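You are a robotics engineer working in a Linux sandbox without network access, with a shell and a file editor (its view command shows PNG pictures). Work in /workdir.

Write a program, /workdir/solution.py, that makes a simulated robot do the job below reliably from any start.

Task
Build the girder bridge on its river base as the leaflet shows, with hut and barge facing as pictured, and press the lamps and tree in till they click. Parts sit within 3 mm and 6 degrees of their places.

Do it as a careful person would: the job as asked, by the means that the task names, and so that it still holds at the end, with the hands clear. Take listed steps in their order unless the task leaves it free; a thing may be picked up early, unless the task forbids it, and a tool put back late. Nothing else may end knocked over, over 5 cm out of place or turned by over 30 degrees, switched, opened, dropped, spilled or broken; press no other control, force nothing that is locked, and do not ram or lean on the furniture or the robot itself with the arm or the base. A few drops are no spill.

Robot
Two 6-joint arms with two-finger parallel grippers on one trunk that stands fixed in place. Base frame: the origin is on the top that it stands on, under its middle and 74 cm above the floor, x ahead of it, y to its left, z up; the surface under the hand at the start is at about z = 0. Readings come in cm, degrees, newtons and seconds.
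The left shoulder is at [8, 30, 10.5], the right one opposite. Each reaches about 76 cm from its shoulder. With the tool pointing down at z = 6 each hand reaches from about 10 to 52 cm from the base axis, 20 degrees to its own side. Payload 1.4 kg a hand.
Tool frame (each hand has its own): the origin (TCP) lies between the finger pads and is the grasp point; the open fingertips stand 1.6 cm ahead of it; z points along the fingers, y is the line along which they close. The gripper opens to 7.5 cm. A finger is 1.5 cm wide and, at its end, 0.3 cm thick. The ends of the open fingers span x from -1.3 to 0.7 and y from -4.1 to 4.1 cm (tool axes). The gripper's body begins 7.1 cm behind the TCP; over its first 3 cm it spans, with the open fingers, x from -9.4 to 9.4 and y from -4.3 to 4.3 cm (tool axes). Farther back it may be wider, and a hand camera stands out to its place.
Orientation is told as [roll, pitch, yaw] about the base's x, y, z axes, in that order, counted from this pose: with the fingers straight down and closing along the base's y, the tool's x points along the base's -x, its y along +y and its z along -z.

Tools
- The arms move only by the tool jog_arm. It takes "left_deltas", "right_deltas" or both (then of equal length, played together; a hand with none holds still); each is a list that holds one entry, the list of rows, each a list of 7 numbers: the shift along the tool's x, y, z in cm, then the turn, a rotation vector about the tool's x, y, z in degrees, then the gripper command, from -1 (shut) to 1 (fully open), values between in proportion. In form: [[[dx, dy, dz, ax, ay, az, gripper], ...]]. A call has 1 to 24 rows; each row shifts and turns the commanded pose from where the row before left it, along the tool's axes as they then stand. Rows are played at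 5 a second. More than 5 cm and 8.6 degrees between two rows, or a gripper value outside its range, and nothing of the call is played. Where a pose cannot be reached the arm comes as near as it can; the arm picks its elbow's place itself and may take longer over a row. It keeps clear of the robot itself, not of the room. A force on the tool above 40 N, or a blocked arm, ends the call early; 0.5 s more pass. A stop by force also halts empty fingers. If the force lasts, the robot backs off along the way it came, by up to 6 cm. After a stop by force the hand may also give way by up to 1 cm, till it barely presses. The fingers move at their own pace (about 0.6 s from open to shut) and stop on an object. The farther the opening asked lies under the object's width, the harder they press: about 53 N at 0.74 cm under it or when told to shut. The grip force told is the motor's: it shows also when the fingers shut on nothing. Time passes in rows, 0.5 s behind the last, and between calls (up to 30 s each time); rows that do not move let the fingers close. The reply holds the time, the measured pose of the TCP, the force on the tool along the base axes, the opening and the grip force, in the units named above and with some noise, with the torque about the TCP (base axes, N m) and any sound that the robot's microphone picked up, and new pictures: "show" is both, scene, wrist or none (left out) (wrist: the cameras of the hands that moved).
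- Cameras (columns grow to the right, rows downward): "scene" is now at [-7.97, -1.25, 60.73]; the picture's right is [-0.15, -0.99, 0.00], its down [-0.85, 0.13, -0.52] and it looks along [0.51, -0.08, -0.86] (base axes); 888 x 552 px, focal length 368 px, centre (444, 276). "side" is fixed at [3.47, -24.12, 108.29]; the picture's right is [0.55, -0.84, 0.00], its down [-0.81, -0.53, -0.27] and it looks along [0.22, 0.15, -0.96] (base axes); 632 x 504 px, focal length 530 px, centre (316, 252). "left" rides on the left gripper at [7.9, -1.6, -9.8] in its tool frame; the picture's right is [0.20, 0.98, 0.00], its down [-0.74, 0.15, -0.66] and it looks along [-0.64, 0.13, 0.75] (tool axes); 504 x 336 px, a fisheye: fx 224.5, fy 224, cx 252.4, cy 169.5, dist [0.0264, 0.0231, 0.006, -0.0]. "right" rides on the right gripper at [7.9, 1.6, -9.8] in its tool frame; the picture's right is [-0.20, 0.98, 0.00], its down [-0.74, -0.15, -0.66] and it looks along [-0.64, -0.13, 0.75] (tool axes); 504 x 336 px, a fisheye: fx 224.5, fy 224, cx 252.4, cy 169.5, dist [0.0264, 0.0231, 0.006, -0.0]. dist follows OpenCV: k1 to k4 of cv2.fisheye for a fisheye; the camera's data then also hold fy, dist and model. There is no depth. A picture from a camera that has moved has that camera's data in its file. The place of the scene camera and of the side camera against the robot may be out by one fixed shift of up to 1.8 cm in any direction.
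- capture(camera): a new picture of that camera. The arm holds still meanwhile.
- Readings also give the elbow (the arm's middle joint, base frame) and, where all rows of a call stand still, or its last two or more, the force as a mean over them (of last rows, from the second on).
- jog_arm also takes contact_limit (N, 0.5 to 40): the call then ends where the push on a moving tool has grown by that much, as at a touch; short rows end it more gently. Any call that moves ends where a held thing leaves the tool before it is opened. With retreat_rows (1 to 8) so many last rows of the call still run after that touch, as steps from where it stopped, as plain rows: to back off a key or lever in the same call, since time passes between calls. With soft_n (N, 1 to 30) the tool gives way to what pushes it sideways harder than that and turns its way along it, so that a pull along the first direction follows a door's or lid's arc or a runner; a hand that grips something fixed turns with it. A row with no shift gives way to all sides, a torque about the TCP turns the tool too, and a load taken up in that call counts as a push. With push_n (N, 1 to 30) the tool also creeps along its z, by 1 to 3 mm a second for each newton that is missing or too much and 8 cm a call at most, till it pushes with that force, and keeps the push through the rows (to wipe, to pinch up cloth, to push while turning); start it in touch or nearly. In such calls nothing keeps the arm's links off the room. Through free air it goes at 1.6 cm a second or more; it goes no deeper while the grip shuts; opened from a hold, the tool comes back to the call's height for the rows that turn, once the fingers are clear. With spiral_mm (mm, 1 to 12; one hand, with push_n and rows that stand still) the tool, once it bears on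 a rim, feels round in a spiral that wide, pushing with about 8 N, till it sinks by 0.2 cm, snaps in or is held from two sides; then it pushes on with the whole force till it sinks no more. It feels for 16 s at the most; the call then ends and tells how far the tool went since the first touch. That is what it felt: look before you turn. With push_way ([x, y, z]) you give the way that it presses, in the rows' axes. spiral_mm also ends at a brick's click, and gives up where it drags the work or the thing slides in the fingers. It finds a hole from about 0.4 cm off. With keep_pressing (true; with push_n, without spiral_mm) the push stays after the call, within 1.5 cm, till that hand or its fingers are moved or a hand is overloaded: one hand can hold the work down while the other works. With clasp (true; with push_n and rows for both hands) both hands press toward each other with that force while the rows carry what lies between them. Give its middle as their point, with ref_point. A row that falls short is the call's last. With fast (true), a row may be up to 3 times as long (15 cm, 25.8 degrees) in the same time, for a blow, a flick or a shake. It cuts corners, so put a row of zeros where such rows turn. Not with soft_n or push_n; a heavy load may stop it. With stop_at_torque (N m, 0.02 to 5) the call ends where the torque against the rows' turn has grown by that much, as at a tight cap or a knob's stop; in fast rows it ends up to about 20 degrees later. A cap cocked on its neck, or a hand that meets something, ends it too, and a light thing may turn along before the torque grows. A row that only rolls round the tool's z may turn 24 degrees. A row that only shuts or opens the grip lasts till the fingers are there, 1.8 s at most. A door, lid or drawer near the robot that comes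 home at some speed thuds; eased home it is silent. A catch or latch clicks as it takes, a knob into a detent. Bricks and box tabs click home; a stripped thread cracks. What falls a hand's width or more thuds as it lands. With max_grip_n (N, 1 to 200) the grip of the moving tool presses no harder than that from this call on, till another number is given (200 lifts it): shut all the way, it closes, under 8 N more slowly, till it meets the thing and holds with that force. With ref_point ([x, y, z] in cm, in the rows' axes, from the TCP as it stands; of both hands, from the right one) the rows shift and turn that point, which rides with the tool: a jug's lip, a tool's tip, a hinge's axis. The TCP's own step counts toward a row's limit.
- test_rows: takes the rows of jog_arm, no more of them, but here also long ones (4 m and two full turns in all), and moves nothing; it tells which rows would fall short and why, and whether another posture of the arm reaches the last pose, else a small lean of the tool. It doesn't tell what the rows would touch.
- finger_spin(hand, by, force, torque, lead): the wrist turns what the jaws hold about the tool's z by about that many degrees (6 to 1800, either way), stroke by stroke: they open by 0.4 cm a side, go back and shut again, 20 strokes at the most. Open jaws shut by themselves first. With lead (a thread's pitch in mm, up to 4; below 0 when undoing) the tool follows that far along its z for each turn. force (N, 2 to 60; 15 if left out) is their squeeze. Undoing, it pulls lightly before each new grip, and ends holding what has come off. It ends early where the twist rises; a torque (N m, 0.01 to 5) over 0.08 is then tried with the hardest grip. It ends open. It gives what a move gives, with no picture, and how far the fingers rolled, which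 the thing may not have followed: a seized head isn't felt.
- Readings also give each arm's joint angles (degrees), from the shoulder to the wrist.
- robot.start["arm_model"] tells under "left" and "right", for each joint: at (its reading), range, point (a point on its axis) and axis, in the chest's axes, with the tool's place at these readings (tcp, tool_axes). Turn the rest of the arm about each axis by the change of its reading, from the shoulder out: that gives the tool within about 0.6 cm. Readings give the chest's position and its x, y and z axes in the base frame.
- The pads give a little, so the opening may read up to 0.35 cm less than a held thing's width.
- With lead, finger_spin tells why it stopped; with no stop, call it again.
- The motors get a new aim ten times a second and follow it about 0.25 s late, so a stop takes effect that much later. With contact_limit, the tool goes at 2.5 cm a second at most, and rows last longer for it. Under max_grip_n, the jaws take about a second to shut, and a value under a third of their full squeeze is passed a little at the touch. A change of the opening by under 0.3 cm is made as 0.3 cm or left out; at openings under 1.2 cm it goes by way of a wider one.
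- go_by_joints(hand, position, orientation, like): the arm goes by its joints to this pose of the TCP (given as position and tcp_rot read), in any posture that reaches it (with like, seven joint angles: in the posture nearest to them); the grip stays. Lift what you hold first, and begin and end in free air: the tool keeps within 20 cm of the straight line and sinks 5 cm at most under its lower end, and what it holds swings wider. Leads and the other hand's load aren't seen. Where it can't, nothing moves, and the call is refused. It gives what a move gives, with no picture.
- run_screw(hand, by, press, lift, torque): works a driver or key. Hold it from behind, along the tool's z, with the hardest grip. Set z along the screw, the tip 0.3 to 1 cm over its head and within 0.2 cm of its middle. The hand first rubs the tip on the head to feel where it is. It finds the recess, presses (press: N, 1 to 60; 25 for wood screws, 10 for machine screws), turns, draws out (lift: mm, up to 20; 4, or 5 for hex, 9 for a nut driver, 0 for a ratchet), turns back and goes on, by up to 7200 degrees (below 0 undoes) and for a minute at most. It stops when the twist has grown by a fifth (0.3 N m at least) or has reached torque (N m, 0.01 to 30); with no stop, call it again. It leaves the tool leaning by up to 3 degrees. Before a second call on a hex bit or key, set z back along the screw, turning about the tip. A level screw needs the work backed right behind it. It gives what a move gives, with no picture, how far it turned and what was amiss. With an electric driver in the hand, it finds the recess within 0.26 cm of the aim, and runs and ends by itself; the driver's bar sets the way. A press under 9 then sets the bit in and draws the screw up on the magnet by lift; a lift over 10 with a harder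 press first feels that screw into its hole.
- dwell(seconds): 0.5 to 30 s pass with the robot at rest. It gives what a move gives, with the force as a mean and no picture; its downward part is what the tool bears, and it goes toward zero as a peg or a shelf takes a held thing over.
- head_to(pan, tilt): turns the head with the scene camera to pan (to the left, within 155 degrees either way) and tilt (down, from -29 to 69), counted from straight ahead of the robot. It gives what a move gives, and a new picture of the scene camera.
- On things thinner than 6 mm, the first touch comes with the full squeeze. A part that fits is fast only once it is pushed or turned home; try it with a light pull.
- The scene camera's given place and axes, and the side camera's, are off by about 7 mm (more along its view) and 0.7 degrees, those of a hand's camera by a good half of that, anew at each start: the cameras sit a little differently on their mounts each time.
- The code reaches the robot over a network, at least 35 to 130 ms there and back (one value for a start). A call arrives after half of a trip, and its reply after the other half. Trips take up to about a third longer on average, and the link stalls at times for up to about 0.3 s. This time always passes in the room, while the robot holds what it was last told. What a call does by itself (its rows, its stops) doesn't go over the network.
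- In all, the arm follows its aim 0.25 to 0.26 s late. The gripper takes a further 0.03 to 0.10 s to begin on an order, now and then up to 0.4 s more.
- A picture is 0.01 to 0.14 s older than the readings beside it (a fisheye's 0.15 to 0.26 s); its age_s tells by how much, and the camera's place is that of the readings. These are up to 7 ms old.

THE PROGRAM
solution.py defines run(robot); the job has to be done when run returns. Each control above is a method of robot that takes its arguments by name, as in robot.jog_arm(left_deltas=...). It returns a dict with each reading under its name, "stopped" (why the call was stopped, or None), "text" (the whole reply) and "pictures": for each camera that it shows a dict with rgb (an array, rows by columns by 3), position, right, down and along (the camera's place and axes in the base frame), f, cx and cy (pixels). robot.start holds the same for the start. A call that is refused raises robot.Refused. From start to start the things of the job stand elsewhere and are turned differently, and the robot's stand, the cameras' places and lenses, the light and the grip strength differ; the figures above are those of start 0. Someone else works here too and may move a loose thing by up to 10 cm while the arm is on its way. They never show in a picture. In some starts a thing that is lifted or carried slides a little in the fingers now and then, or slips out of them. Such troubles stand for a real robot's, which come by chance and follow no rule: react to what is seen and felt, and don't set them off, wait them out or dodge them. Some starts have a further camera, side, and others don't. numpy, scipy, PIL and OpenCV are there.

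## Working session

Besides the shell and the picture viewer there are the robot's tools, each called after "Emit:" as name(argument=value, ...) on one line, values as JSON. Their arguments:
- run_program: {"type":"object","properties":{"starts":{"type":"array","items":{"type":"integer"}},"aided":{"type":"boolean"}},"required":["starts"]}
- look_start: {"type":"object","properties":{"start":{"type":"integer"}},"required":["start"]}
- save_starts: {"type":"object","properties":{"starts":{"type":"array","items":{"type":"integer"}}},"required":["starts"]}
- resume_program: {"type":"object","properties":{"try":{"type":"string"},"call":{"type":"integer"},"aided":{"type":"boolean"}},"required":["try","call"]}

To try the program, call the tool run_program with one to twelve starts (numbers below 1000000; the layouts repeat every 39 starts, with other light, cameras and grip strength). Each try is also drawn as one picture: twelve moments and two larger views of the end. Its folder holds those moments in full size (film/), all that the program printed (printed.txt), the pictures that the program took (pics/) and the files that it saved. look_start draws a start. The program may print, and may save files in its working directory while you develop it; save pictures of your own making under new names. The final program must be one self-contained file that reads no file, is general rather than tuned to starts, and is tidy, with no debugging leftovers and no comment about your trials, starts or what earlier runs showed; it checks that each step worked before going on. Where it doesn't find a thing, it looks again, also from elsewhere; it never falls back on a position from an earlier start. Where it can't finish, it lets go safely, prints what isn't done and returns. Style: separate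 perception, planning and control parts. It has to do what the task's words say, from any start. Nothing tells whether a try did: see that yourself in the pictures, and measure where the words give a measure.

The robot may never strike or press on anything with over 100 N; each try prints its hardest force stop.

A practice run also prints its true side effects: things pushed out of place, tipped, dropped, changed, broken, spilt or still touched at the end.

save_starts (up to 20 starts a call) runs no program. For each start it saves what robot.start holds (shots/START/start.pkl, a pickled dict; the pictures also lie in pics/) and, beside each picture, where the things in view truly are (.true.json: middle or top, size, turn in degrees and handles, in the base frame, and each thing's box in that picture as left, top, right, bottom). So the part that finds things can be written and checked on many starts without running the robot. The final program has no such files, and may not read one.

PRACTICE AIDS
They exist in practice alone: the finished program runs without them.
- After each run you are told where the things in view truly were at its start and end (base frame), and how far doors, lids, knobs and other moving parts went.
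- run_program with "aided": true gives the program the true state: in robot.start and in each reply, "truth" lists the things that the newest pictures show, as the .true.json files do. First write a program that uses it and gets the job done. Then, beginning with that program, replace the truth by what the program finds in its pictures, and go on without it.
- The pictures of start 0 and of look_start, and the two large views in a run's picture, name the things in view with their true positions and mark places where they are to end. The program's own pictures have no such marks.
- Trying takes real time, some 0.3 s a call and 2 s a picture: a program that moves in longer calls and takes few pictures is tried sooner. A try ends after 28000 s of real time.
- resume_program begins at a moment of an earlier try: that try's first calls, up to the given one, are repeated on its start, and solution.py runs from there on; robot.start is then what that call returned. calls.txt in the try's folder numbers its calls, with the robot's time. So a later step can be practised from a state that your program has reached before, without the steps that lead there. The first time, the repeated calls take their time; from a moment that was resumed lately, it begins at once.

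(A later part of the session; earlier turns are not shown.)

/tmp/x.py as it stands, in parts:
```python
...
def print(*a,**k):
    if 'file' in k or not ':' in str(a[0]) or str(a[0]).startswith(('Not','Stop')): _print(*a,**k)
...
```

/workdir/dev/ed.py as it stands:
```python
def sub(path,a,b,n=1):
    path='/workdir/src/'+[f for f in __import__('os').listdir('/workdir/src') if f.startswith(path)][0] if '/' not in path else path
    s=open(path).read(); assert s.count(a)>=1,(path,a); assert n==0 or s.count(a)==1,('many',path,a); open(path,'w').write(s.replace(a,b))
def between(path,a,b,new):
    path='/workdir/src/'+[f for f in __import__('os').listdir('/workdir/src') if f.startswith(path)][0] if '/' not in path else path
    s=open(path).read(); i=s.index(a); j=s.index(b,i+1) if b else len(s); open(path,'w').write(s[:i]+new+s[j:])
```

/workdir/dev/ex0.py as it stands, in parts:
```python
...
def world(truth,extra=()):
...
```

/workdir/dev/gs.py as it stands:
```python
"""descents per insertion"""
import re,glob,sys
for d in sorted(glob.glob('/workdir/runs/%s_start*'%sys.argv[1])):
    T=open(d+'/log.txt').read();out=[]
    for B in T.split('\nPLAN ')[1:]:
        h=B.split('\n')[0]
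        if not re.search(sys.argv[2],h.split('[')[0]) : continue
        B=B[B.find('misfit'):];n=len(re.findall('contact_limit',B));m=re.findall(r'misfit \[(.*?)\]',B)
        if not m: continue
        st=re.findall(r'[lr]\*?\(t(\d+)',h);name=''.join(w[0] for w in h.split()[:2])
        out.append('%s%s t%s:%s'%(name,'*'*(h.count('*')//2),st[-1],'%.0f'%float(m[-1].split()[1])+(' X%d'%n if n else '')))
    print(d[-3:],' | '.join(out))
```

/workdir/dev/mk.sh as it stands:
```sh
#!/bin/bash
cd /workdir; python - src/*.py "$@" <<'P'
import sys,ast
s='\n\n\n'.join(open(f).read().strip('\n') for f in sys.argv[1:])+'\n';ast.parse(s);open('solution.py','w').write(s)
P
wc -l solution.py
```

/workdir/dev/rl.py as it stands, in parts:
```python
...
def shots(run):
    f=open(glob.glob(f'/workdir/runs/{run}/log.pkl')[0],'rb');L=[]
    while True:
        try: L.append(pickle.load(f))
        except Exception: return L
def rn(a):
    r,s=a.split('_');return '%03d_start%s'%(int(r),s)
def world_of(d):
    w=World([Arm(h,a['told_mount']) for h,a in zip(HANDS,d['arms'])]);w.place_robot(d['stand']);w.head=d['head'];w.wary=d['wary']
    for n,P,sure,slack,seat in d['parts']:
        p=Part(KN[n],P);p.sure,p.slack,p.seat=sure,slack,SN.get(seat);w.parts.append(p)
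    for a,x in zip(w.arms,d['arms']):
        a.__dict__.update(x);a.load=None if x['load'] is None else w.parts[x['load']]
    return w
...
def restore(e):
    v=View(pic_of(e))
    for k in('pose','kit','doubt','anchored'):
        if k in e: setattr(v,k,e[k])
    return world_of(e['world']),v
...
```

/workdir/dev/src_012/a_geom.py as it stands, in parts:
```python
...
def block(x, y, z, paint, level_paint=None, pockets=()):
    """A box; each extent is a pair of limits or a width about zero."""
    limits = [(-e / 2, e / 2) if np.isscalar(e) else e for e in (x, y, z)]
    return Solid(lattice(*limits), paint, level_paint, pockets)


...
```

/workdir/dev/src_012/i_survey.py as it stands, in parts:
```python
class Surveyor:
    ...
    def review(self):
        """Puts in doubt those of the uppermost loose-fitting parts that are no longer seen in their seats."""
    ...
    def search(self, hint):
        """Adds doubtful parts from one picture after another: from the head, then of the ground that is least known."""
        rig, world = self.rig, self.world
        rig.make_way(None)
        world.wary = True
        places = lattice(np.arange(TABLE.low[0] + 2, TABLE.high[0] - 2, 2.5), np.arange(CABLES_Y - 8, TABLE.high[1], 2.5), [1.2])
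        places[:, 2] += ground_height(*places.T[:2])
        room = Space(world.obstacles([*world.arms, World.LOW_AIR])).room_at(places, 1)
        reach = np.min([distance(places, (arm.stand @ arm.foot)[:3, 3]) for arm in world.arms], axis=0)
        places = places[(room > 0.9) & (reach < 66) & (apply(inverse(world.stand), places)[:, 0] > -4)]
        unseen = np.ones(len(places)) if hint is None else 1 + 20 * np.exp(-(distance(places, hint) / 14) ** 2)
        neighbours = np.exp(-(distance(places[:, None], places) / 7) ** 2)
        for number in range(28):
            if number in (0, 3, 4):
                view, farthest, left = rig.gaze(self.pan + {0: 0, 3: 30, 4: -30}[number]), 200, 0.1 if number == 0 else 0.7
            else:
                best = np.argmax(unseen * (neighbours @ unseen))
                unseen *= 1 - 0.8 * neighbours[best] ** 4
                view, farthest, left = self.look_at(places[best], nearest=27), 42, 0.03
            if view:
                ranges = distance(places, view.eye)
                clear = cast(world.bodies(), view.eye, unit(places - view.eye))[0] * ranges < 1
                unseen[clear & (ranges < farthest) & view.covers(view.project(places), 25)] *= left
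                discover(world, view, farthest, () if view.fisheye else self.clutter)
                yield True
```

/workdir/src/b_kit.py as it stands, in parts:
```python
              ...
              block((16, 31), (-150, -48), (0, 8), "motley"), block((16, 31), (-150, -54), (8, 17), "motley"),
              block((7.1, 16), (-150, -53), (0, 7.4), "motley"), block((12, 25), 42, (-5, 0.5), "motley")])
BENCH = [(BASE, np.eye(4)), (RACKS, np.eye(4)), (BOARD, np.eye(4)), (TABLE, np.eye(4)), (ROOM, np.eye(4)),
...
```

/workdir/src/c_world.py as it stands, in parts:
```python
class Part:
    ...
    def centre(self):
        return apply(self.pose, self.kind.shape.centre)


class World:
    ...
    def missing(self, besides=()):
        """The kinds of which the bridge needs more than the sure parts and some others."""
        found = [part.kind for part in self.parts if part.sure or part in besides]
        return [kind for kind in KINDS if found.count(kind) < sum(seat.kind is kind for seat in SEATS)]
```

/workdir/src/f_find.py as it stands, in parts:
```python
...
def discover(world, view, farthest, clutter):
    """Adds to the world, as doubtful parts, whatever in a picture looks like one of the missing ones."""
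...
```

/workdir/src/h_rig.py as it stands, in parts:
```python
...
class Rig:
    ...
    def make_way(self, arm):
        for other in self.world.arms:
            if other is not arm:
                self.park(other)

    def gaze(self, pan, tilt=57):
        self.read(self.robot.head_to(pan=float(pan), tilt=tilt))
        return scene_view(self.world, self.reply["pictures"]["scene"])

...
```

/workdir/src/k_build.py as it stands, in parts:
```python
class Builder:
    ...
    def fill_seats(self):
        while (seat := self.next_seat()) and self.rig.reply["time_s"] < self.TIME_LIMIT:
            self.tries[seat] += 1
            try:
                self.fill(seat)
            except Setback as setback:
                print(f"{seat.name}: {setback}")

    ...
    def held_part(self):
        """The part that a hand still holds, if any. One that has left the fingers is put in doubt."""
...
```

```bash
cd /workdir; cat src/j_hand.py src/k_build.py
```

```text
class Insertion:
    """Lines a load up over its socket and lowers it home. If it lands on the rim, it is lifted to try a bit aside.

    A girder, which the hand's camera sees edge on, is tried along its slot, and rather inside of it than outside.
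    """

    AROUND = np.array([(0, 0), (0, 0), (0.16, 0.16), (-0.16, -0.16), (0.16, -0.16), (-0.16, 0.16)])
    ALONG = np.array([(0.03, 0), (0.06, 0), (0.03, 0.12), (0.03, -0.12), (0.14, 0), (0.03, 0.28), (0.03, -0.28),
                      (-0.08, 0)])

    def __init__(self, rig, arm, wanted, seat):
        self.rig, self.arm, self.part, self.kind = rig, arm, arm.load, arm.load.kind
        self.wanted, self.seat, self.target = wanted, seat, wanted

    def perform(self):
        girder, inward = self.kind in GIRDERS, np.sign(BRIDGE_X - self.wanted[0, 3])
        lower = self.slip_in if girder else self.press_in if self.kind.round else self.push_in
        self.rig.clicked = False
        for aside in self.ALONG * (inward, 1) if girder else self.AROUND:
            self.line_up(aside, self.kind.lift - 0.8, 0.085 if girder else 0.11)
            if lower(aside):
                self.rig.ease(self.arm)
                return
            self.rig.lift(self.arm, shift(z=self.kind.lift - 0.4) @ self.arm.tool)
        raise Setback(f"the {self.kind.name} does not go in")

    def tool_at(self, aside, height):
        return shift(*aside, height) @ self.target @ inverse(self.arm.hold)

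    def measure(self, aside=(0, 0), bent=True):
        """Finds load and socket in one picture, and gives their misfit."""
        world, view = self.rig.world, self.rig.look(self.arm, bent)
        if not refit_held(world, self.arm, view) and not bent:
            raise Setback(f"the {self.kind.name} is not clearly seen in the hand")
        target = seat_offset(world, self.seat, self.wanted, view) @ self.wanted
        self.target = self.kind.nearest_twin(target, self.part.pose) if self.kind.round else target
        return misfit(self.kind, self.part.pose, shift(*aside) @ self.target)

    def line_up(self, aside, height, tolerance):
        """Each correction comes down from above, so that the joints' friction acts as it will in lowering."""
        for _ in range(6):
            self.rig.slide(self.arm, self.tool_at(aside, height + 0.7), self.tool_at(aside, height), pace=0.35)
            beside, lowest, _ = self.measure(aside, bent=False)
            if beside < tolerance and lowest > self.kind.depth:
                break

    def slip_in(self, aside):
        """Lowers a girder with hardly any push, as that might tip the deck. Tells whether it has gone in."""
        tool = self.tool_at(aside, 0.3)
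        for low_enough in (0.66, 0.55):
            self.rig.slide(self.arm, tool, pace=0.2)
            beside, *heights = self.measure(aside)
            if beside > 0.4 or np.mean(heights) > low_enough:
                return False
            tool = shift(z=-max(np.mean(heights), 0.05)) @ self.arm.tool
        return True

    def push_in(self, aside):
        """Lowers a loosely fitting part until it is home or the push grows. Tells whether it has gone in."""
        for share, depth, low_enough in ((1, 0.1, 0.12), (0, 0.12, 0.28), (0, 0.25, 0.28)):
            self.rig.slide(self.arm, self.tool_at(share * aside, -depth), pace=0.25)
            push = self.rig.force(self.arm)[2]
            beside, lowest, highest = self.measure()
            if beside < 0.25 and highest < (0.45 if push > 7 else low_enough):
                return True
            if lowest > 0.5 or push > 12:
                break
        return False

    def press_in(self, aside):
        """Sets a pin into its hole, and presses it if it is held low and from above. Tells whether it is in."""
        def is_in(low_enough):
            beside, lowest, _ = self.measure()
            return beside < 0.5 and lowest + 0.015 * self.rig.force(self.arm)[2] < low_enough

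        self.rig.slide(self.arm, self.tool_at(aside, -0.15), pace=0.25)
        if not (self.rig.clicked or is_in(0.5)):
            return False
        if self.arm.tool[2, 2] < -0.8 and self.arm.tool[2, 3] - self.target[2, 3] < 4.8:
            self.rig.press(self.arm)
        else:
            self.rig.slide(self.arm, self.tool_at((0, 0), -0.15), pace=0.25)
        return self.rig.clicked or is_in(0.42)


class Handler:
    """Takes parts up and puts them down, and checks each move in the picture of the hand's camera."""

    def __init__(self, rig):
        self.rig, self.world = rig, rig.world

    def take(self, part, stance, giving=None, lifting=True):
        """Grips a part and lifts it, or, with the stance of a giving arm, takes it over in the air."""
        rig, arm = self.rig, stance.arm
        if not giving:
            rig.make_way(arm)
        rig.travel(arm, arm.joints_for(shift(*stance.away) @ stance.tool), stance.gap)
        above = arm.tool
        try:
            self.close_on(part, stance)
            if lifting and not giving:
                rig.lift(arm, headroom(self.world, arm, shift(z=part.kind.lift) @ arm.tool))
        except Setback:
            arm.load = None
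            if not giving:
                part.question()
            rig.grip(arm, stance.gap)
            rig.slide(arm, above)
            raise
        if giving:
            self.let_go(giving)
            rig.park(giving.arm)
        refit_held(self.world, arm, rig.look(arm))

    def close_on(self, part, stance):
        rig, arm = self.rig, stance.arm

        def measured_tool(slide, spin):
            if not refit_resting(self.world, part, rig.look(arm), slide, spin) and not stance.in_air:
                raise Setback(f"the {part.kind.name} is not where it was")
            return part.kind.nearest_twin(part.pose, stance.rest) @ stance.reach

        tool = measured_tool(0.45, 5)
        rig.reach(arm, shift(*0.8 * stance.away) @ tool, tool, tolerance=0.3)
        tool = measured_tool(0.2, 2)
        rig.reach(arm, tool, tolerance=0.17)
        rig.grip(arm, 0)
        if not -0.58 < arm.gap - stance.width < 0.3:
            raise Setback(f"the fingers have not closed well on the {part.kind.name}")
        miss = untwist(inverse(tool) @ arm.tool) * (1, 0, 1, 0, 1, 0)
        arm.load, part.clarity = part, 0.62
        arm.hold = arm.firm_hold = inverse(stance.grasp @ twist(miss))

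    def carry(self, stance, rise):
        """Brings the load to where it is to be left, or so far above. Gives the pose in which it is to be left."""
        rig, arm = self.rig, stance.arm
        wanted = stance.tool @ inverse(stance.grasp)

        def require_planned_grasp():
            slid = stance.grasp @ arm.hold
            tip = apply(stance.grasp, FINGERTIP)
            if distance(apply(slid, tip), tip) > 0.55 or angle_between(slid, np.eye(4)) > 8 * DEG:
                raise Setback(f"the {arm.load.kind.name} has slid in the fingers")

        require_planned_grasp()
        rig.make_way(arm)
        tool = shift(z=rise) @ wanted @ inverse(arm.hold)
        rig.travel(arm, arm.joints_for(headroom(self.world, arm, tool) if rise else tool))
        if not refit_held(self.world, arm, rig.look(arm)) and not stance.in_air:
            raise Setback(f"the {arm.load.kind.name} is not clearly seen in the hand")
        require_planned_grasp()
        return wanted

    def put(self, stance, seat=None):
        """Leaves the load on the ground, in a slot or in its seat."""
        rig, arm = self.rig, stance.arm
        part = arm.load
        wanted = self.carry(stance, part.kind.lift)
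        above = arm.tool
        try:
            if seat or part.kind in GIRDERS:
                Insertion(rig, arm, wanted, seat).perform()
            else:
                tool = wanted @ inverse(arm.hold)
                rig.slide(arm, shift(z=0.8) @ tool, still=0)
                rig.slide(arm, shift(z=-0.15) @ tool, pace=0.25)
        except Setback:
            if arm.gap > 0.12:
                rig.lift(arm, above)
            raise
        self.leave(stance)

    def press_home(self, part, stance):
        """Presses anew a part that stands in its hole. It is not drawn out, as the river base might come along."""
        self.take(part, stance, lifting=False)
        self.rig.press(stance.arm)
        self.leave(stance)

    def leave(self, stance):
        stance.arm.load.pose, stance.arm.load.clarity = stance.rest, 0.0
        self.let_go(stance)

    def let_go(self, stance):
        stance.arm.load = None
        self.rig.grip(stance.arm, stance.gap)
        self.rig.slide(stance.arm, shift(*stance.away) @ stance.arm.tool, pace=0.7)

    def release(self, arm):
        """Lowers the load by feel on to free ground, however it lies in the fingers, and lets it go."""
        rig, part, tools = self.rig, arm.load, plan_release(self.world, arm)
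        if tools is None:
            raise Setback(f"there is no room to put the {part.kind.name} down")
        rig.make_way(arm)
        rig.travel(arm, arm.joints_for(tools[0]))
        rig.slide(arm, tools[1], pace=0.3, contact_limit=9)
        arm.load, part.pose = None, part.kind.settled(part.pose)
        part.question()
        rig.grip(arm, WIDEST)
        rig.slide(arm, tools[0])
class Builder:
    """Fills the seats in the leaflet's order, and goes on from whatever a setback has left."""

    TRIES_PER_SEAT, TIME_LIMIT = 12, 6000

    def __init__(self, robot):
        self.rig = Rig(robot)
        self.world, self.surveyor, self.handler = self.rig.world, Surveyor(self.rig), Handler(self.rig)
        self.shunned, self.tries, self.unseen = [], dict.fromkeys(SEATS, 0), 0

    def build(self):
        self.surveyor.get_bearings()
        self.fill_seats()
        self.surveyor.review()
        self.fill_seats()

    def fill_seats(self):
        while (seat := self.next_seat()) and self.rig.reply["time_s"] < self.TIME_LIMIT:
            self.tries[seat] += 1
            try:
                self.fill(seat)
            except Setback as setback:
                print(f"{seat.name}: {setback}")

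    def next_seat(self):
        return next((seat for seat in SEATS if not self.world.seated(seat) and self.tries[seat] < self.TRIES_PER_SEAT
                     and all(self.world.seated(host) for host in seat.hosts)), None)

    def held_part(self):
        """The part that a hand still holds, if any. One that has left the fingers is put in doubt."""
        for arm in self.world.arms:
            if arm.load:
                part, arm.load = arm.load, None
                self.rig.play(arm, still=2)
                if arm.gap > 0.12:
                    arm.load = part
                    self.unseen = 0 if refit_held(self.world, arm, self.rig.look(arm)) else self.unseen + 1
                    return part
                part.pose = part.kind.settled(part.pose)
                part.question()
        self.unseen = 0
        return None

    def fill(self, seat):
        """Brings a part to the seat, or does what has to be done first."""
        world, held = self.world, self.held_part()
        if held:
            return self.go_on_with(held, seat)
        self.surveyor.update()
        parts = world.loose(seat.kind)
        for part in in_the_way(world, seat):
            if part not in parts:
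                return self.execute(plan_setting_aside(world, part, self.shunned, [seat.pose[:3, 3]]))
            if part.kind.round and lies_at(part.kind, part.pose, seat.pose, 0.9, 14):
                return self.press_home(part, seat)
            if lies_at(part.kind, part.pose, seat.pose, 0.6) and self.surveyor.inspect(part, seat):
                return part.settle_in(seat)
            parts = [part]
        transfer = plan_transfer(world, seat, parts, self.shunned)
        if transfer:
            return self.execute(transfer, seat)
        self.tries[seat] += 1 if parts else 3
        if not parts:
            raise Setback("the part is not to be found")
        return self.make_room(seat, parts)

    def make_room(self, seat, parts):
        """Picks up a part that lies awkwardly in whatever way it can, or else moves what crowds the parts or the seat."""
        for part in parts:
            if part.pose[2, 2] < 0.97 and (stance := self.fresh_grip(part)):
                return self.handler.take(part, stance)
        clearing = plan_clearing(self.world, [seat.pose[:3, 3], *(part.centre for part in parts)], parts, self.shunned)
        for part in parts:
            part.question()
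        return self.execute(clearing)

    def go_on_with(self, held, seat):
        """Brings a part that is in a hand to the seat if it can, or else puts it down."""
        if self.unseen < 2:
            transfer = held.kind is seat.kind and plan_transfer(self.world, seat, [held], self.shunned)
            if transfer:
                return self.execute(transfer, seat)
            transfer = plan_setting_aside(self.world, held, self.shunned)
            if transfer:
                return self.execute(transfer)
        return self.handler.release(self.world.holder(held))

    def execute(self, transfer, seat=None):
        if not transfer:
            raise Setback("there is no way to bring the part there")
        part, giving = transfer.part, None
        for number, stance in enumerate(transfer.chain):
            try:
                if number % 2 == 0:
                    if stance:
                        self.handler.take(part, stance, giving)
                    giving = None
                elif stance.in_air:
                    self.handler.carry(stance, 0)
                    giving = stance
                else:
                    final = seat if stance is transfer.chain[-1] else None
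                    self.handler.put(stance, final)
                    self.confirm(part, final, self.rig.look(stance.arm))
            except Setback:
                self.shunned.append((stance.arm, stance.tool))
                raise

    def fresh_grip(self, part):
        """A stance for gripping a part where it is, if possible unlike the earlier ones; None if there is none."""
        stance = plan_grip(self.world, part, self.shunned)
        self.shunned += [(stance.arm, stance.tool)] if stance else []
        return stance

    def press_home(self, part, seat):
        part.pose = seat.pose
        stance = self.fresh_grip(part)
        if not stance:
            return self.make_room(seat, [part])
        self.handler.press_home(part, stance)
        return self.confirm(part, seat, self.rig.look(stance.arm))

    def confirm(self, part, seat, view):
        """Checks that a part that has been let go rests where it should. Lamps and tree must also have clicked."""
        if seat and (self.rig.clicked if part.kind.round else self.surveyor.inspect(part, seat, view)):
            part.settle_in(seat)
        elif (seat and not part.kind.round) or not refit_resting(self.world, part, view):
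            part.question()
            raise Setback(f"the {part.kind.name} does not rest where it was put")

    def withdraw(self):
        """Puts down what is still in a hand, and parks both arms."""
        for _ in range(3):
            try:
                held = self.held_part()
                if held:
                    self.handler.release(self.world.holder(held))
                return self.rig.make_way(None)
            except Setback as setback:
                print(f"withdrawing: {setback}")


def run(robot):
    builder = Builder(robot)
    try:
        builder.build()
    except Setback as setback:
        print(f"Stopped: {setback}")
    builder.withdraw()
    undone = [seat.name for seat in SEATS if not builder.world.seated(seat)]
    print("Not done: " + ", ".join(undone) if undone else "The bridge is built.")
```

```bash
cd /workdir/dev; python - <<'P'
from ed import *
sub('b_','block((12, 25), 42, (-5, 0.5), "motley")','block((10.8, 32), 45, (-5, 0.3), "motley")')
sub('i_','''        rig.make_way(None)
        world.wary = True
''','''        rig.make_way(None)
        world.wary = True
''')
sub('i_','''        for number in range(28):
            if number in (0, 3, 4):
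                view, farthest, left = rig.gaze(self.pan + {0: 0, 3: 30, 4: -30}[number]), 200, 0.1 if number == 0 else 0.7
            else:
''','''        for number, pan in enumerate([0, None, 6, None, 30, -30] + [None] * 23):
            if pan is not None:
                rig.make_way(None)
                view, farthest, left = rig.gaze(self.pan + pan), 200, 0.8 if number else 0.1
            else:
''')
P
cat > t70.py <<'P'
from rl import *
for r,i,j in (('14_145',7,26),('14_139',7,24),('12_83',7,24),('12_99',7,24)):
    L=shots(rn(r))
    w,v=restore(L[i]);w.parts=[p for p in world_of(L[j]['world']).parts if p.sure]
    n=len(w.parts);t=time.time();discover(w,v,200,[])
    print(r,[k.name for k in w.missing()],[(p.kind.name,p.centre.round(1),round(p.clarity,2)) for p in w.parts[n:]],time.time()-t)
P
python t70.py; cat ../src/g_plan.py
```

```text
14_145 ['footing'] [('footing', array([-22.8,   7.5,   2.8]), 0.33), ('footing', array([-11.9, -43.3,   1.9]), 0.7)] 9.75998306274414
14_139 ['footing'] [] 9.69223403930664
12_83 ['footing', 'abutment', 'pier', 'deck', 'lamp'] [('lamp', array([-16.1,  25.4,   4.7]), 0.6), ('pier', array([  6. , -35.5,   3.8]), 0.44), ('deck', array([-20.3, -30. ,   1.6]), 0.71), ('footing', array([-19.8,  20.4,   2.4]), 0.25), ('abutment', array([ -8.5, -36.5,   5.3]), 0.56)] 23.414454221725464
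12_99 ['footing'] [('footing', array([ -0.7, -44.4,   1.9]), 0.57)] 13.828654050827026
# ======================================================================================================
# Planning
# ======================================================================================================

JOINT_REACH = np.array([45, 45, 35, 22, 17, 11])
TRANSIT_ROOM = 2.0
TUCKED = np.array([(-15, 70, 80, 0), (-45, 125, 80, 0)]) * DEG


def finger_skin(side):
    points = []
    for z in (1.55, 1.2, 0.8, 0.4, -0.1, -0.6, -1.2, -1.8, -2.5, -3.2, -4, -4.7, -6):
        rear, *faces = (np.interp(-z, -FINGER_SECTIONS[:, 0], column) for column in FINGER_SECTIONS.T[1:])
        points += [(x, side * y, z) for x in np.linspace(rear, FINGER_FRONT, int(4.6 - 0.9 * z)) for y in faces]
    return np.array(points)


class Probe:
    """Points on moving bodies, in small clusters. Each group is a frame's number, the room it wants, and points."""

    SIZE = 24

    def __init__(self, groups):
        clusters = [(number, room, cluster) for number, room, points in groups for cluster in self._split(points)]
        self.frames, self.room, points = (np.array(column) for column in zip(*clusters))
        self.centres = (points.min(axis=1) + points.max(axis=1)) / 2
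        self.radii = np.linalg.norm(points - self.centres[:, None], axis=2).max(axis=1) + self.room
        self.points = np.swapaxes(points, 1, 2).astype(np.float32)

    def _split(self, points):
        if len(points) <= self.SIZE:
            return [np.resize(points, (self.SIZE, 3))]
        ordered = points[np.argsort(points[:, np.ptp(points, axis=0).argmax()])]
        return [cluster for half in np.array_split(ordered, 2) for cluster in self._split(half)]


@functools.cache
def arm_probe(load=None, links=True):
    """The probe for the frames of Arm.frames, with a part of the given kind in the hand."""
    groups = [(5, 0.2, skin(LINKS[5], 1.5)), (6, 0.3, skin(CAMERA, 1.3)), (7, 0, finger_skin(1)),
              (8, 0, finger_skin(-1))]
    if links:
        groups += [(number, 0.4, skin(LINKS[number], 3.2)) for number in (2, 3, 4)]
        groups.append((1, 0.4, np.array([point for point in skin(LINKS[1], 3.2) if point[2] > 8])))
    return Probe(groups + ([(9, 1.2, skin(load.shape, 1.0))] if load else []))


@functools.cache
def hand_corners(load=None):
    tips = lattice([0], [0], [1.5])
    return Probe([(5, 0, skin(LINKS[5], 20)), (6, 0, skin(CAMERA, 20)), (7, 0, tips), (8, 0, tips)]
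                 + ([(9, 0.5, skin(load.shape, 4))] if load else []))


class Space:
    """Obstacles as boxes, from (shape, pose, padding) triples."""

    def __init__(self, obstacles):
        poses = np.array([pose for shape, pose, _ in obstacles for _ in shape.boxes])
        boxes = np.vstack([shape.boxes for shape, _, _ in obstacles])
        self.padding = np.array([padding for shape, _, padding in obstacles for _ in shape.boxes])
        self.halves = (np.ptp(boxes, axis=1) / 2).astype(np.float32)
        poses[:, :3, 3] = apply(poses, boxes.mean(axis=1, keepdims=True))[:, 0]
        self.inverses, self.centres = inverse(poses)[:, :3].astype(np.float32), poses[:, :3, 3].astype(np.float32)
        extents = np.einsum("nij,nj->ni", np.abs(poses[:, :3, :3]), self.halves) + self.padding[:, None]
        self.extents = extents.astype(np.float32)

    def room_at(self, points, enough):
        return self.clearance(Probe([(0, 0, [np.zeros(3)])]), np.array([[shift(*point)] for point in points]), enough)

    def clearance(self, probe, frames, enough):
        """For each set of frames the room around the probe, told exactly only up to enough."""
        frames = frames.astype(np.float32)
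        centres = apply(frames[:, probe.frames], probe.centres[:, None])[:, :, 0].astype(np.float32)
        reach = (probe.radii + enough).astype(np.float32)
        middle, span = (centres.max(axis=0) + centres.min(axis=0)) / 2, np.ptp(centres, axis=0) / 2
        apart = np.abs(middle[:, None] - self.centres) - span[:, None] - self.extents
        cluster, box = np.nonzero(apart.max(axis=2) < reach[:, None])
        apart = np.abs(centres[:, cluster] - self.centres[box]) - self.extents[box]
        case, pair = np.nonzero(functools.reduce(np.maximum, np.moveaxis(apart, 2, 0)) < reach[cluster])
        cluster, box = cluster[pair], box[pair]
        relative = self.inverses[box] @ frames[case, probe.frames[cluster]]
        beyond = np.abs(relative[:, :, :3] @ probe.points[cluster] + relative[:, :, 3:]) - self.halves[box, :, None]
        outside = np.sqrt(np.sum(np.maximum(beyond, 0) ** 2, axis=1).min(axis=1))
        distance = outside + np.minimum(beyond.max(axis=1).min(axis=1), 0) - self.padding[box] - probe.room[cluster]
        room = np.full(len(frames), float(enough))
        np.minimum.at(room, case, distance)
        return room


OWN_LINKS = [Space([(shape, np.eye(4), 0.0)]) for shape in LINKS[:3]]
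BARRED_ZONES = [Space([(shape, np.eye(4), 0.0)]) for shape in BARRED]


def arm_room(space, frames, load=None, enough=TRANSIT_ROOM):
    """The room between an arm and the obstacles, or between its hand and its own links or the zones barred to it."""
    room = space.clearance(arm_probe(load), frames, enough)
    for number, link in enumerate(OWN_LINKS):
        room = np.minimum(room, link.clearance(hand_corners(load), inverse(frames[:, [number]]) @ frames, enough))
    for number, zone in enumerate(BARRED_ZONES, 10):
        room = np.minimum(room, zone.clearance(arm_probe(None, False), inverse(frames[:, [number]]) @ frames, enough))
    return room


def joint_distance(first, second):
    """Roughly how far the hand travels between two sets of joint angles."""
    return np.linalg.norm((first - second) * JOINT_REACH, axis=-1)


def cheapest_route(costs, goals):
    """The route from node 0 to the nearest goal (None if there is none), and each node's cost to that goal."""
    remaining, following, _ = dijkstra(costs, False, goals, return_predecessors=True, min_only=True)
    route = [0]
    while following[route[-1]] >= 0:
        route.append(following[route[-1]])
    return (route if np.isfinite(remaining[0]) else None), remaining


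class Way:
    """Seeks a free way for an arm to some joint angles, by growing routes from both ends until two meet.

    The room wanted around the arm grows with the distance from the ends; the longer it takes, the less is asked for.
    """

    ATTEMPTS = 500

    def __init__(self, world, arm, goal):
        self.arm, self.ends, self.space = arm, np.array([arm.joints, goal]), Space(world.obstacles([arm, arm.load]))
        self.end_room, self.strictness = self._room(self.ends), 1.0

    def shortest(self, searches):
        """The joint angles to pass on the shortest way that so many searches find, or None."""
        paths = itertools.islice(iter(self._search, None), searches)
        return min(paths, key=lambda path: joint_distance(np.array([self.ends[0], *path[:-1]]), path).sum(),
                   default=None)

    def _search(self):
        trees, route = [[[end]] for end in self.ends], [self.ends[0]]
        for attempt in range(self.ATTEMPTS):
            side, self.strictness = attempt % 2, max(1 - attempt / 250, 0.45)
            if attempt:
                route = self._grow(trees[side], self._aim(trees[side], attempt))
            other = route and self._grow(trees[1 - side], route[-1])
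            if other and np.allclose(other[-1], route[-1]):
                return self._shorten((route + other[-2::-1])[::1 - 2 * side])
        return None

    def _room(self, joints):
        return arm_room(self.space, self.arm.frames(joints, self.arm.gap), self.arm.load and self.arm.load.kind)

    def _free_share(self, start, end):
        """How much of a straight way can be gone."""
        shares = (1 - np.cos(np.linspace(0, math.pi, int(joint_distance(start, end) / 1.8) + 5))) / 2
        joints = start + shares[1:, None] * (end - start)
        wanted = (np.minimum(self.end_room, 0.7 * self.strictness * self.end_room) - 0.05
                  + 0.1 * self.strictness ** 1.5 * joint_distance(joints[:, None], self.ends))
        free = self._room(joints) > np.minimum(wanted.min(axis=1), 0.99 * self.strictness * TRANSIT_ROOM)
        free &= self.arm.leeway(joints) > min(self.arm.leeway(self.ends).min() - DEG, 0)
        return shares[np.cumprod(free).sum()]

    def _aim(self, tree, attempt):
        """Random joint angles: above the tree's root, drawn in between the two ends, or near any of its tips."""
        arm, boldness = self.arm, min(attempt / 60, 1)
        if attempt % 6 in (1, 2):
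            rise = RANDOM.uniform(4, 14) * (UP + RANDOM.normal(0, 0.15 + 0.8 * boldness, 3))
            aim = arm.joints_for(shift(*rise) @ arm.links(tree[0][0])[5])
        elif attempt % 6 in (3, 4):
            aim = self.ends[0] + RANDOM.uniform() * (self.ends[1] - self.ends[0]) + RANDOM.normal(0, boldness / 2, 6)
            aim[1:5] += RANDOM.uniform(0.2, 1) * (RANDOM.choice(TUCKED) - aim[1:5])
        else:
            aim = np.full(6, np.nan)
        if not np.isfinite(aim).all():
            aim = tree[RANDOM.integers(len(tree))][-1] + RANDOM.normal(0, 5, 6) / JOINT_REACH
        return np.clip(aim, arm.low + 2 * DEG, arm.high - 2 * DEG)

    def _grow(self, tree, aim):
        """Adds to a tree the route that gets nearest to the aim, and gives it; None if it gets nowhere."""
        route = tree[joint_distance(np.array([route[-1] for route in tree]), aim).argmin()]
        share = self._free_share(route[-1], aim)
        if share < 1 and share * joint_distance(route[-1], aim) < 1:
            return None
        tree.append(route + [aim if share == 1 else route[-1] + 0.8 * share * (aim - route[-1])])
        return tree[-1]

    def _shorten(self, route):
        path, here = [], 0
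        while here < len(route) - 1:
            here = next(there for there in range(len(route) - 1, here, -1)
                        if there == here + 1 or self._free_share(route[here], route[there]) == 1)
            path.append(route[here])
        return path


def headroom(world, arm, tool):
    """The pose up to 3 cm above a tool pose at which a loaded arm begins or ends its travel."""
    tools = np.array([shift(z=rise) @ tool for rise in range(4)])
    joints = arm.joints_for(tools)
    room = arm_room(Space(world.obstacles([arm, arm.load])), arm.frames(np.nan_to_num(joints), arm.gap))
    fine = (arm.leeway(joints) > 0.5 * DEG) & (room > min(room[0], 0.8) - 0.05)
    return tools[np.cumprod(fine[1:]).sum()]


def plan_views(world, arm, target, nearest, without=(), unlike=()):
    """Costs and joint angles, best first, at which the hand's camera sees the target, if possible not from some eyes."""
    angles = RANDOM.uniform((0, 32, -80, 10, -25), (360, 85, 80, 28, 25), (9000, 5)) * DEG
    (azimuth, elevation, roll, above, aside), ranges = angles.T, nearest + 32 * RANDOM.uniform(0, 1, len(angles)) ** 2
    cameras = turn(2, azimuth) @ turn(0, -90 * DEG - elevation) @ turn(2, roll)
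    sight = cameras[:, :3, 2].copy()
    cameras[:, :3, 3] = target - sight * ranges[:, None]
    joints = arm.joints_for(cameras @ turn(1, aside) @ turn(0, -above) @ inverse(arm.mount))
    costs = (0.1 * ranges + 0.012 * joint_distance(joints, arm.joints) + 2 * np.abs(elevation - 52 * DEG)
             + np.hypot(above - 15 * DEG, aside))
    for eye in unlike:
        costs += 4 * np.maximum(sight @ unit(target - eye), 0) ** 8
    chosen = np.flatnonzero(arm.leeway(joints) > 4.5 * DEG)
    chosen = chosen[np.argsort(costs[chosen])]
    space, bodies = Space(world.obstacles([arm, arm.load], parked=True)), world.bodies([*world.arms, *without])
    for start in range(0, len(chosen), 60):
        batch = chosen[start:start + 60]
        in_view = cast(bodies, target, -sight[batch])[0] * ranges[batch] < 1
        room = arm_room(space, arm.frames(joints[batch], WIDEST), arm.load and arm.load.kind)
        for number in batch[in_view & (room > 1.8)]:
            yield costs[number], joints[number]


def hand_frames(arm, tools, gaps):
    """Like Arm.frames for the hand alone, from tool poses."""
    shut, opened = arm.frames(np.array([arm.joints] * 2), [0, 1])
    return (tools @ inverse(shut[5]))[:, None] @ (shut + np.reshape(gaps, (-1, 1, 1, 1)) * (opened - shut))


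@functools.cache
def grasps_of(kind):
    """All ways to hold a kind of part: the tool's poses in its frame, the widths, and a cost for each."""
    poses, widths, costs = [], [], []
    for axis, faces, cost, points in kind.grips:
        for point, sign, angle in itertools.product(points, (1, -1), np.arange(36) * 10 * DEG):
            closing, ahead = sign * np.eye(3)[axis], np.eye(3)[(axis + 1) % 3]
            pose = frame(np.array([np.cross(closing, ahead), closing, ahead]).T, point)
            pose = pose @ turn(1, angle) @ shift(*-FINGERTIP)
            if not poses or np.abs((kind.symmetries @ pose)[:, None] - poses).max(axis=(2, 3)).min() > 1e-6:
                poses.append(pose)
                widths.append(faces)
                costs.append(cost + 0.25 * math.hypot(*point[:2]))
    poses, widths, costs = np.array(poses), np.array(widths), np.array(costs)
    frames = hand_frames(Arm("left", shift(7.9, 0, -8.6)), poses, widths + 0.1)
    clear = Space([(kind.shape, np.eye(4), 0.0)]).clearance(arm_probe(None, False), frames, 0.1) > 0.01
    return poses[clear], widths[clear], costs[clear]


class Stop:
    """A pose in which a part rests, with the variants in which a hand may meet it there.

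    A girder may lean a little in its slot. With skew, the fingers may close askew and so pull the part straight.
    """

    def __init__(self, kind, pose, cost=0.0, spare=1.4, skew=False):
        leans = (0, -3.5, 3.5, -6.5, 6.5, -10, 10) if kind in GIRDERS and pose[2, 2] > 0.9 else (0,)
        skews = list(itertools.product((0, -11, 11), (0, -20, 20))) if skew and not kind.round else [(0, 0)]
        variants = [(kind.levelled(pose) @ twin, shift(z=0.45) @ turn(0, lean * DEG) @ shift(z=-0.45),
                     shift(*FINGERTIP) @ turn(0, roll * DEG) @ turn(2, spin * DEG) @ shift(*-FINGERTIP),
                     cost + 0.035 * lean ** 2 + 0.3 * abs(roll) + 0.2 * abs(spin), spare + 1.2 * bool(roll or spin))
                    for twin in kind.symmetries for lean in leans for roll, spin in skews]
        self.rests, self.leans, self.skews, self.extra, self.spares = (np.array(column) for column in zip(*variants))
        self.costs = self.examined = None
< truncated lines 270-325 >
...gs = self._estimate_passes() if handovers else np.zeros((0, 0, 1)), {}
        self.cost, self.chain = self._solve()

    def _estimate(self, stop, arm, shunned):
        corners = apply(self.grasps, np.vstack([lattice((-9.5, 0), (-4.3, 4.3), [-7]), arm.mount[:3, 3]]))
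        variant, grasp = np.nonzero((corners @ stop.rests[:, 2, :3].T + stop.rests[:, 2, 3]).min(axis=1).T > 0.3)
        tools = stop.tools(variant, self.grasps[grasp])
        costs = np.full((len(stop.rests), self.count), np.inf, np.float32)
        costs[variant, grasp] = posture_costs(arm, tools) + 0.7 * self.grasp_costs[grasp] + stop.extra[variant]
        for tool in (tool for other_arm, tool in shunned if other_arm is arm):
            apart = angle_between(tools, tool) / (35 * DEG) + np.linalg.norm((tools - tool)[:, :3, 3], axis=1) / 4
            costs[variant, grasp] += 4 * np.maximum(1 - apart, 0)
        return costs

    def _estimate_passes(self):
        """A cost for each grasp of the left hand with each grasp of the right hand on each twin of the part."""
        tips, palms = np.moveaxis(apply(self.twins @ self.grasps[:, None], [FINGERTIP, (0, 0, -9)]), 2, 0)
        apart = distance(palms[:, None, :1], palms)
        likely = ((apart > 16) & (distance(tips[:, None, :1], tips) > 1.5)
                  & (distance(palms[:, None, :1], tips) > 9.2) & (distance(tips[:, None, :1], palms) > 9.2))
        return np.where(likely, self.HANDOVER + 0.1 * np.abs(apart - 20), np.inf)

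    def _solve(self):
        first_hold = len(self.stops)
        links = np.array([stop.costs.min(axis=0) for stop in self.stops])
        for _ in range(120):
            passes = self.passes.min(axis=2)
            (stops, holds), (left, right) = np.nonzero(np.isfinite(links)), np.nonzero(np.isfinite(passes))
            ends = np.append(stops, first_hold + left), first_hold + np.append(holds, self.count + right)
            graph = csr_array((np.append(links[stops, holds], passes[left, right]), ends),
                              shape=(first_hold + 2 * self.count,) * 2)
            route, remaining = cheapest_route(graph, self.goals)
            if route is None:
                break
            spent, chain, sound, untried = dijkstra(graph, False, 0), [], True, []
            for a, b in itertools.pairwise(route):
                number, hold = min(a, b), max(a, b) - first_hold
                if number >= first_hold:
                    pair = number - first_hold, hold - self.count
                    link = *pair, self.passes[pair].argmin()
                    untried += [link] * (link not in self.meetings)
                    chain += self.meetings.get(link, [])[::1 if a < b else -1]
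                    continue
                stop = self.stops[number]
                link = stop.costs[:, hold].argmin(), hold
                if not stop.examined[link]:
                    further_costs = np.minimum(spent[number] + remaining, remaining[number] + spent)
                    self._examine_stop(stop, further_costs[first_hold:])
                    links[number], sound = stop.costs.min(axis=0), False
                chain.append(stop.stances.get(link))
            if sound and not untried:
                return remaining[0], chain
            if sound:
                self._examine_pass(*untried[0])
        return np.inf, None

    def _examine_stop(self, stop, further_costs):
        """Examines the most promising stances at a stop: the grip, the lift and the open hand's way back."""
        promise = np.where(stop.examined, np.inf, stop.costs + further_costs)
        best = np.argsort(promise, axis=None)[:min(self.BATCH, np.isfinite(promise).sum())]
        all_variants, all_holds = np.unravel_index(best, promise.shape)
        stop.examined[all_variants, all_holds] = True
        for side in np.unique(all_holds // self.count):
            arm, chosen = self.world.arms[side], all_holds // self.count == side
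            variants, holds = all_variants[chosen], all_holds[chosen]
            grasps, widths = self.grasps[holds % self.count], self.widths[holds % self.count]
            tools, gaps = stop.tools(variants, grasps), np.minimum(widths + stop.spares[variants], WIDEST)
            room = self._room(arm, tools, gaps, np.tile(self.part.kind.lift * UP, (len(holds), 1)), (0, 0.5, 1))
            aways, away_room = self._ways_back(arm, tools, gaps, stop.rests[variants], room > 0.03)
            extra = 2 * (1 - room) ** 2 + 6 * np.maximum(0.4 - away_room, 0)
            stop.costs[variants, holds] += np.where(np.minimum(room, away_room) > 0.03, extra, np.inf)
            for variant, hold, *details in zip(variants, holds, tools, grasps, widths, gaps, aways):
                stop.stances[variant, hold] = Stance(arm, stop.rests[variant], *details)

    def _ways_back(self, arm, tools, gaps, rests, wanted):
        """The best straight way off the part for each tool pose, backward, upward or between, and its room."""
        aways, room = np.zeros((len(tools), 3)), np.full(len(tools), -1.0)
        beyond = apply(rests, self.part.kind.shape.points) - apply(tools, [FINGERTIP])
        for rise in (0, 0.5, 1):
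            cases = np.flatnonzero(wanted & (room < 0.4))
            if len(cases):
                ways = unit(rise * UP - (1 - rise) * tools[cases, :3, 2])
                ways *= np.clip(np.einsum("npi,ni->np", beyond[cases], ways).max(axis=1) + 1.8, 2.5, 8)[:, None]
                found = self._room(arm, tools[cases], gaps[cases], ways, (0, 0.3, 0.65, 1), rests[cases])
                better = found > room[cases]
                aways[cases[better]], room[cases[better]] = ways[better], found[better]
        return aways, room

    def _room(self, arm, tools, gaps, ways, shares, part_poses=None):
        """The least room of an open hand on straight ways, with the part as an obstacle if its poses are given."""
        moved = np.repeat(tools, len(shares), axis=0)
        moved[:, :3, 3] += (ways[:, None] * np.array(shares)[:, None]).reshape(-1, 3)
        joints = arm.joints_for(moved)
        frames = arm.frames(np.nan_to_num(joints), np.repeat(gaps, len(shares)))
        room = np.where(arm.leeway(joints) > -DEG, arm_room(self.spaces[arm], frames, None, 1.0), -1)
        if part_poses is not None:
            local = np.repeat(inverse(part_poses), len(shares), axis=0)[:, None] @ frames
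            room = np.minimum(room, self.itself.clearance(arm_probe(None, False), local, 1.0))
        return room.reshape(len(tools), -1).min(axis=1)

    def _crowding_costs(self, side, grasp, twins, costs):
        """Raises the costs of passes from one hand's grasp by how near the other hand comes on its way in or out."""
        others, turns = np.nonzero(np.isfinite(costs))
        gaps = np.minimum(self.widths + self.PASSING_SPARE, WIDEST)
        frames = hand_frames(self.world.arms[side], self.grasps[[grasp] * 2], [gaps[grasp], self.widths[grasp]])
        hand = Space([(shape, pose, 0.0) for poses in frames for shape, pose in zip(ARM_SHAPES[5:], poses[5:])])
        for back in (0, 2.5, 5) if len(others) else ():
            tools = twins[turns] @ self.grasps[others] @ shift(z=-back)
            frames = hand_frames(self.world.arms[1 - side], tools, gaps[others])
            room = hand.clearance(arm_probe(None, False), frames, 1.5)
            crowding = np.where(room > 0.45, self.HANDOVER + 3 * (1.5 - room), np.inf)
            costs[others, turns] = np.maximum(costs[others, turns], crowding)

    def _examine_pass(self, left, right, twin):
        """Looks for a pose in the air in which both arms can hold the part, best with their cameras looking down."""
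        self._crowding_costs(0, left, self.twins, self.passes[left])
        self._crowding_costs(1, right, inverse(self.twins), self.passes[:, right])
        estimate, self.passes[left, right, twin] = self.passes[left, right, twin], np.inf
        if not np.isfinite(estimate):
            return
        twins, grasps, widths = self.twins[[0, twin]], self.grasps[[left, right]], self.widths[[left, right]]
        tools = twins @ grasps
        left_palm, right_palm = apply(tools, [(0, 0, -9)])[:, 0]
        yaw, roll, spin = RANDOM.uniform((-110, -135, 0), (110, -45, 360), (4000, 3)).T * DEG
        poses = turn(2, yaw) @ turn(0, roll) @ turn(2, spin) @ upright(unit(left_palm - right_palm))
        poses[:, :3, 3] = RANDOM.uniform((16, -16, 12), (42, 16, 36), (len(poses), 3))
        gazes = [(tool @ arm.mount)[:3, 2] for arm, tool in zip(self.world.arms, tools)]
        merit = -0.02 * (poses[:, 0, 3] + poses[:, 2, 3]) - 0.6 * (poses[:, 2, :3] @ sum(gazes))
        poses = self.world.stand @ poses
        leeway = np.min([arm.leeway(arm.joints_for(poses @ tool)) for arm, tool in zip(self.world.arms, tools)], axis=0)
        merit = np.where(leeway > 6.5 * DEG, merit + np.minimum(leeway / (20 * DEG), 1), -np.inf)
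        for number in np.argsort(-merit)[:min(30, np.isfinite(merit).sum())]:
            holds = zip(self.world.arms, poses[number] @ twins, poses[number] @ tools, grasps, widths)
            stances = [Stance(arm, pose, tool, grasp, width, min(width + self.PASSING_SPARE, WIDEST),
                              -5.5 * tool[:3, 2], True) for arm, pose, tool, grasp, width in holds]
            if self._arms_apart(stances) and all(
                    self._room(s.arm, s.tool[None], [s.gap], s.away[None], (0, 0.3, 0.6, 1), s.rest[None]) > 0.3
                    for s in stances):
                self.passes[left, right, twin] = estimate + max(0, 1 - leeway[number] / (18 * DEG))
                self.meetings[left, right, twin] = stances
                return

    def _arms_apart(self, stances):
        """Whether each arm keeps well away from the room and from the links behind the other's hand."""
        frames = [s.arm.frames(s.arm.joints_for(s.tool)[None], s.gap) for s in stances]
        links = [Space([(shape, pose, 0.0) for shape, pose in zip(LINKS[:5], poses[0])]) for poses in frames]
        return all(other.clearance(arm_probe(), own, 3) > 2.2
                   and arm_room(self.spaces[stance.arm], own, self.part.kind) > 1.9
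                   for stance, own, other in zip(stances, frames, links[::-1]))


def free_places(world, part, count):
    """Places on level ground with room for a part, the best first."""
    radius = part.kind.shape.radius
    places = lattice(np.arange(-44, 8, 2.5), np.arange(-46, 52, 2.5))
    heights = np.array([ground_height(*(places + corner).T) for corner in lattice(*[(-radius, radius)] * 2)])
    places = np.column_stack([places, heights[0]])[(np.ptp(heights, axis=0) == 0) & (heights[0] <= BOARD_TOP)]
    places = places[np.all((places[:, :2] > np.array([TABLE.low[0], CABLES_Y]) + radius)
                           & (places[:, :2] < TABLE.high[:2] - radius - 2), axis=1)]
    room = Space(world.obstacles([*world.arms, part, TABLE, BOARD])).room_at(places + UP, radius + 6)
    reaches = np.array([distance(places[:, :2], (arm.stand @ arm.foot)[:2, 3]) for arm in world.arms])
    merit = room - 0.1 * reaches.max(axis=0) - 0.1 * np.abs(reaches - 40).min(axis=0)
    ahead, aside, _ = apply(inverse(world.stand), places).T
    merit[(room < radius + 1) | (ahead < 11) | (np.hypot(ahead, aside) < 17)] = -np.inf
    for _ in range(count):
        if np.isfinite(merit.max()):
            place = places[merit.argmax()]
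            merit[distance(places, place) < 9] = -np.inf
            yield place


def stopovers(world, part, spots=8):
    """Stops at which the part can be left for a while: free slots for a girder, else free level ground."""
    if part.kind in GIRDERS:
        return [Stop(part.kind, slot, 4.0, 1.1) for slot in RACK_SLOTS if world.vacant(slot, [part])]
    return [Stop(part.kind, shift(*place) @ yaw @ rest, 2.5) for place in free_places(world, part, spots)
            for yaw in turn(2, RANDOM.uniform(0, 1) + np.arange(8) * 45 * DEG) for rest in part.kind.steady_rests]


def in_the_way(world, seat):
    """The loose parts that lie in or on a seat."""
    space = Space([(seat.kind.shape, shift(z=rise) @ seat.pose, 0.0) for rise in (0, seat.kind.lift)])
    return [part for part in world.loose()
            if space.room_at(apply(part.pose, skin(part.kind.shape, 1.0)), 1).min() < 0.4]


def plan_transfer(world, seat, parts, shunned):
    """The best transfer of one of the parts to the seat; harder means are tried only if the simple ones are poor."""
    best, girder = None, seat.kind in GIRDERS
    for good_enough, roundabout, handovers in ((6, False, False), (0 if girder else 17, True, False), (0, True, True)):
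        for part in parts:
            transfer = Transfer(world, part, [Stop(part.kind, seat.pose, spare=0.9)],
                                stopovers(world, part) if roundabout else (),
                                roundabout and not girder, handovers, shunned)
            if transfer.chain and (best is None or transfer.cost < best.cost):
                best = transfer
        if best and best.cost < good_enough:
            break
    return best


def plan_setting_aside(world, part, shunned, away_from=()):
    """A transfer of a part to any free place that is well away from some points; None if there is none."""
    goals = [stop for stop in stopovers(world, part, 12) if all(distance(stop.rests[0, :3, 3], point) > 19 for point in away_from)]
    transfer = goals and Transfer(world, part, goals, (), part.kind not in GIRDERS, False, shunned)
    return transfer if transfer and transfer.chain else None


def plan_grip(world, part, shunned):
    """The best stance for gripping a part where it is, whatever is to follow; None if there is none."""
    chain = Transfer(world, part, [Stop(part.kind, part.pose, skew=True)], skew=True, shunned=shunned).chain
    return chain and chain[0]


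def plan_release(world, arm):
    """Two tool poses, one above the other, between which a load may be lowered however it lies in the fingers."""
    space, top = Space(world.obstacles([arm, arm.load], parked=True)), 2 * arm.load.kind.shape.radius + 2
    for place, yaw in itertools.product(free_places(world, arm.load, 12), RANDOM.uniform(-90, 90, 6)):
        tools = np.array([shift(*place + rise * UP) for rise in (top, 2.2)]) @ turn(2, yaw * DEG) @ turn(1, math.pi)
        joints = arm.joints_for(tools)
        if arm.leeway(joints).min() > 4 * DEG and arm_room(space, arm.frames(joints, WIDEST)).min() > 0.5:
            return tools
    return None


def plan_clearing(world, places, keep, shunned):
    """A transfer that takes the loose part nearest to some crowded places well away from them."""
    for part in sorted(world.loose(), key=lambda other: distance(places, other.centre).min()):
        if part not in keep and distance(places, part.centre).min() < 17 and part.kind not in GIRDERS:
            transfer = plan_setting_aside(world, part, shunned, places)
            if transfer:
                return transfer
    return None
```

```bash
cd /workdir/dev; python gs.py 014 girder | cut -c1-200; python - <<'P'
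from ed import *
sub('k_','''        self.surveyor.review()
        self.fill_seats()
''','''        if not self.held_part():
            self.surveyor.review()
            self.fill_seats()
''')
P
cd ..; dev/mk.sh dev/xlog.py; df -h /workdir | tail -1
```

```text
139 rl t10:0 | fl t0:0 | rr* t50:-0 X1 | rm t4:0
141 rl t20:2 | fl t11:-2 | rr* t20:1 | rm t30:0
142 rl t20:-0 | fl t20:1 | rr* t60:0 | fr* t4:1 | rm t30:1 | fm t30:-0
144 rl t0:-0 | fl t0:-0 | rr t10:1 | rm t11:0
145 rl t4:1 | fl t4:3 | rr* t60:-0 X1 | fr** t10:-1 | rm t12:5 X2 | fm** t20:2 X1
147 rl t4:0 | fl t0:-1 X7 | rr* t50:1 | rm t11:0
2712 solution.py
/dev/vda        252G  9.2G   73G  12% /
```

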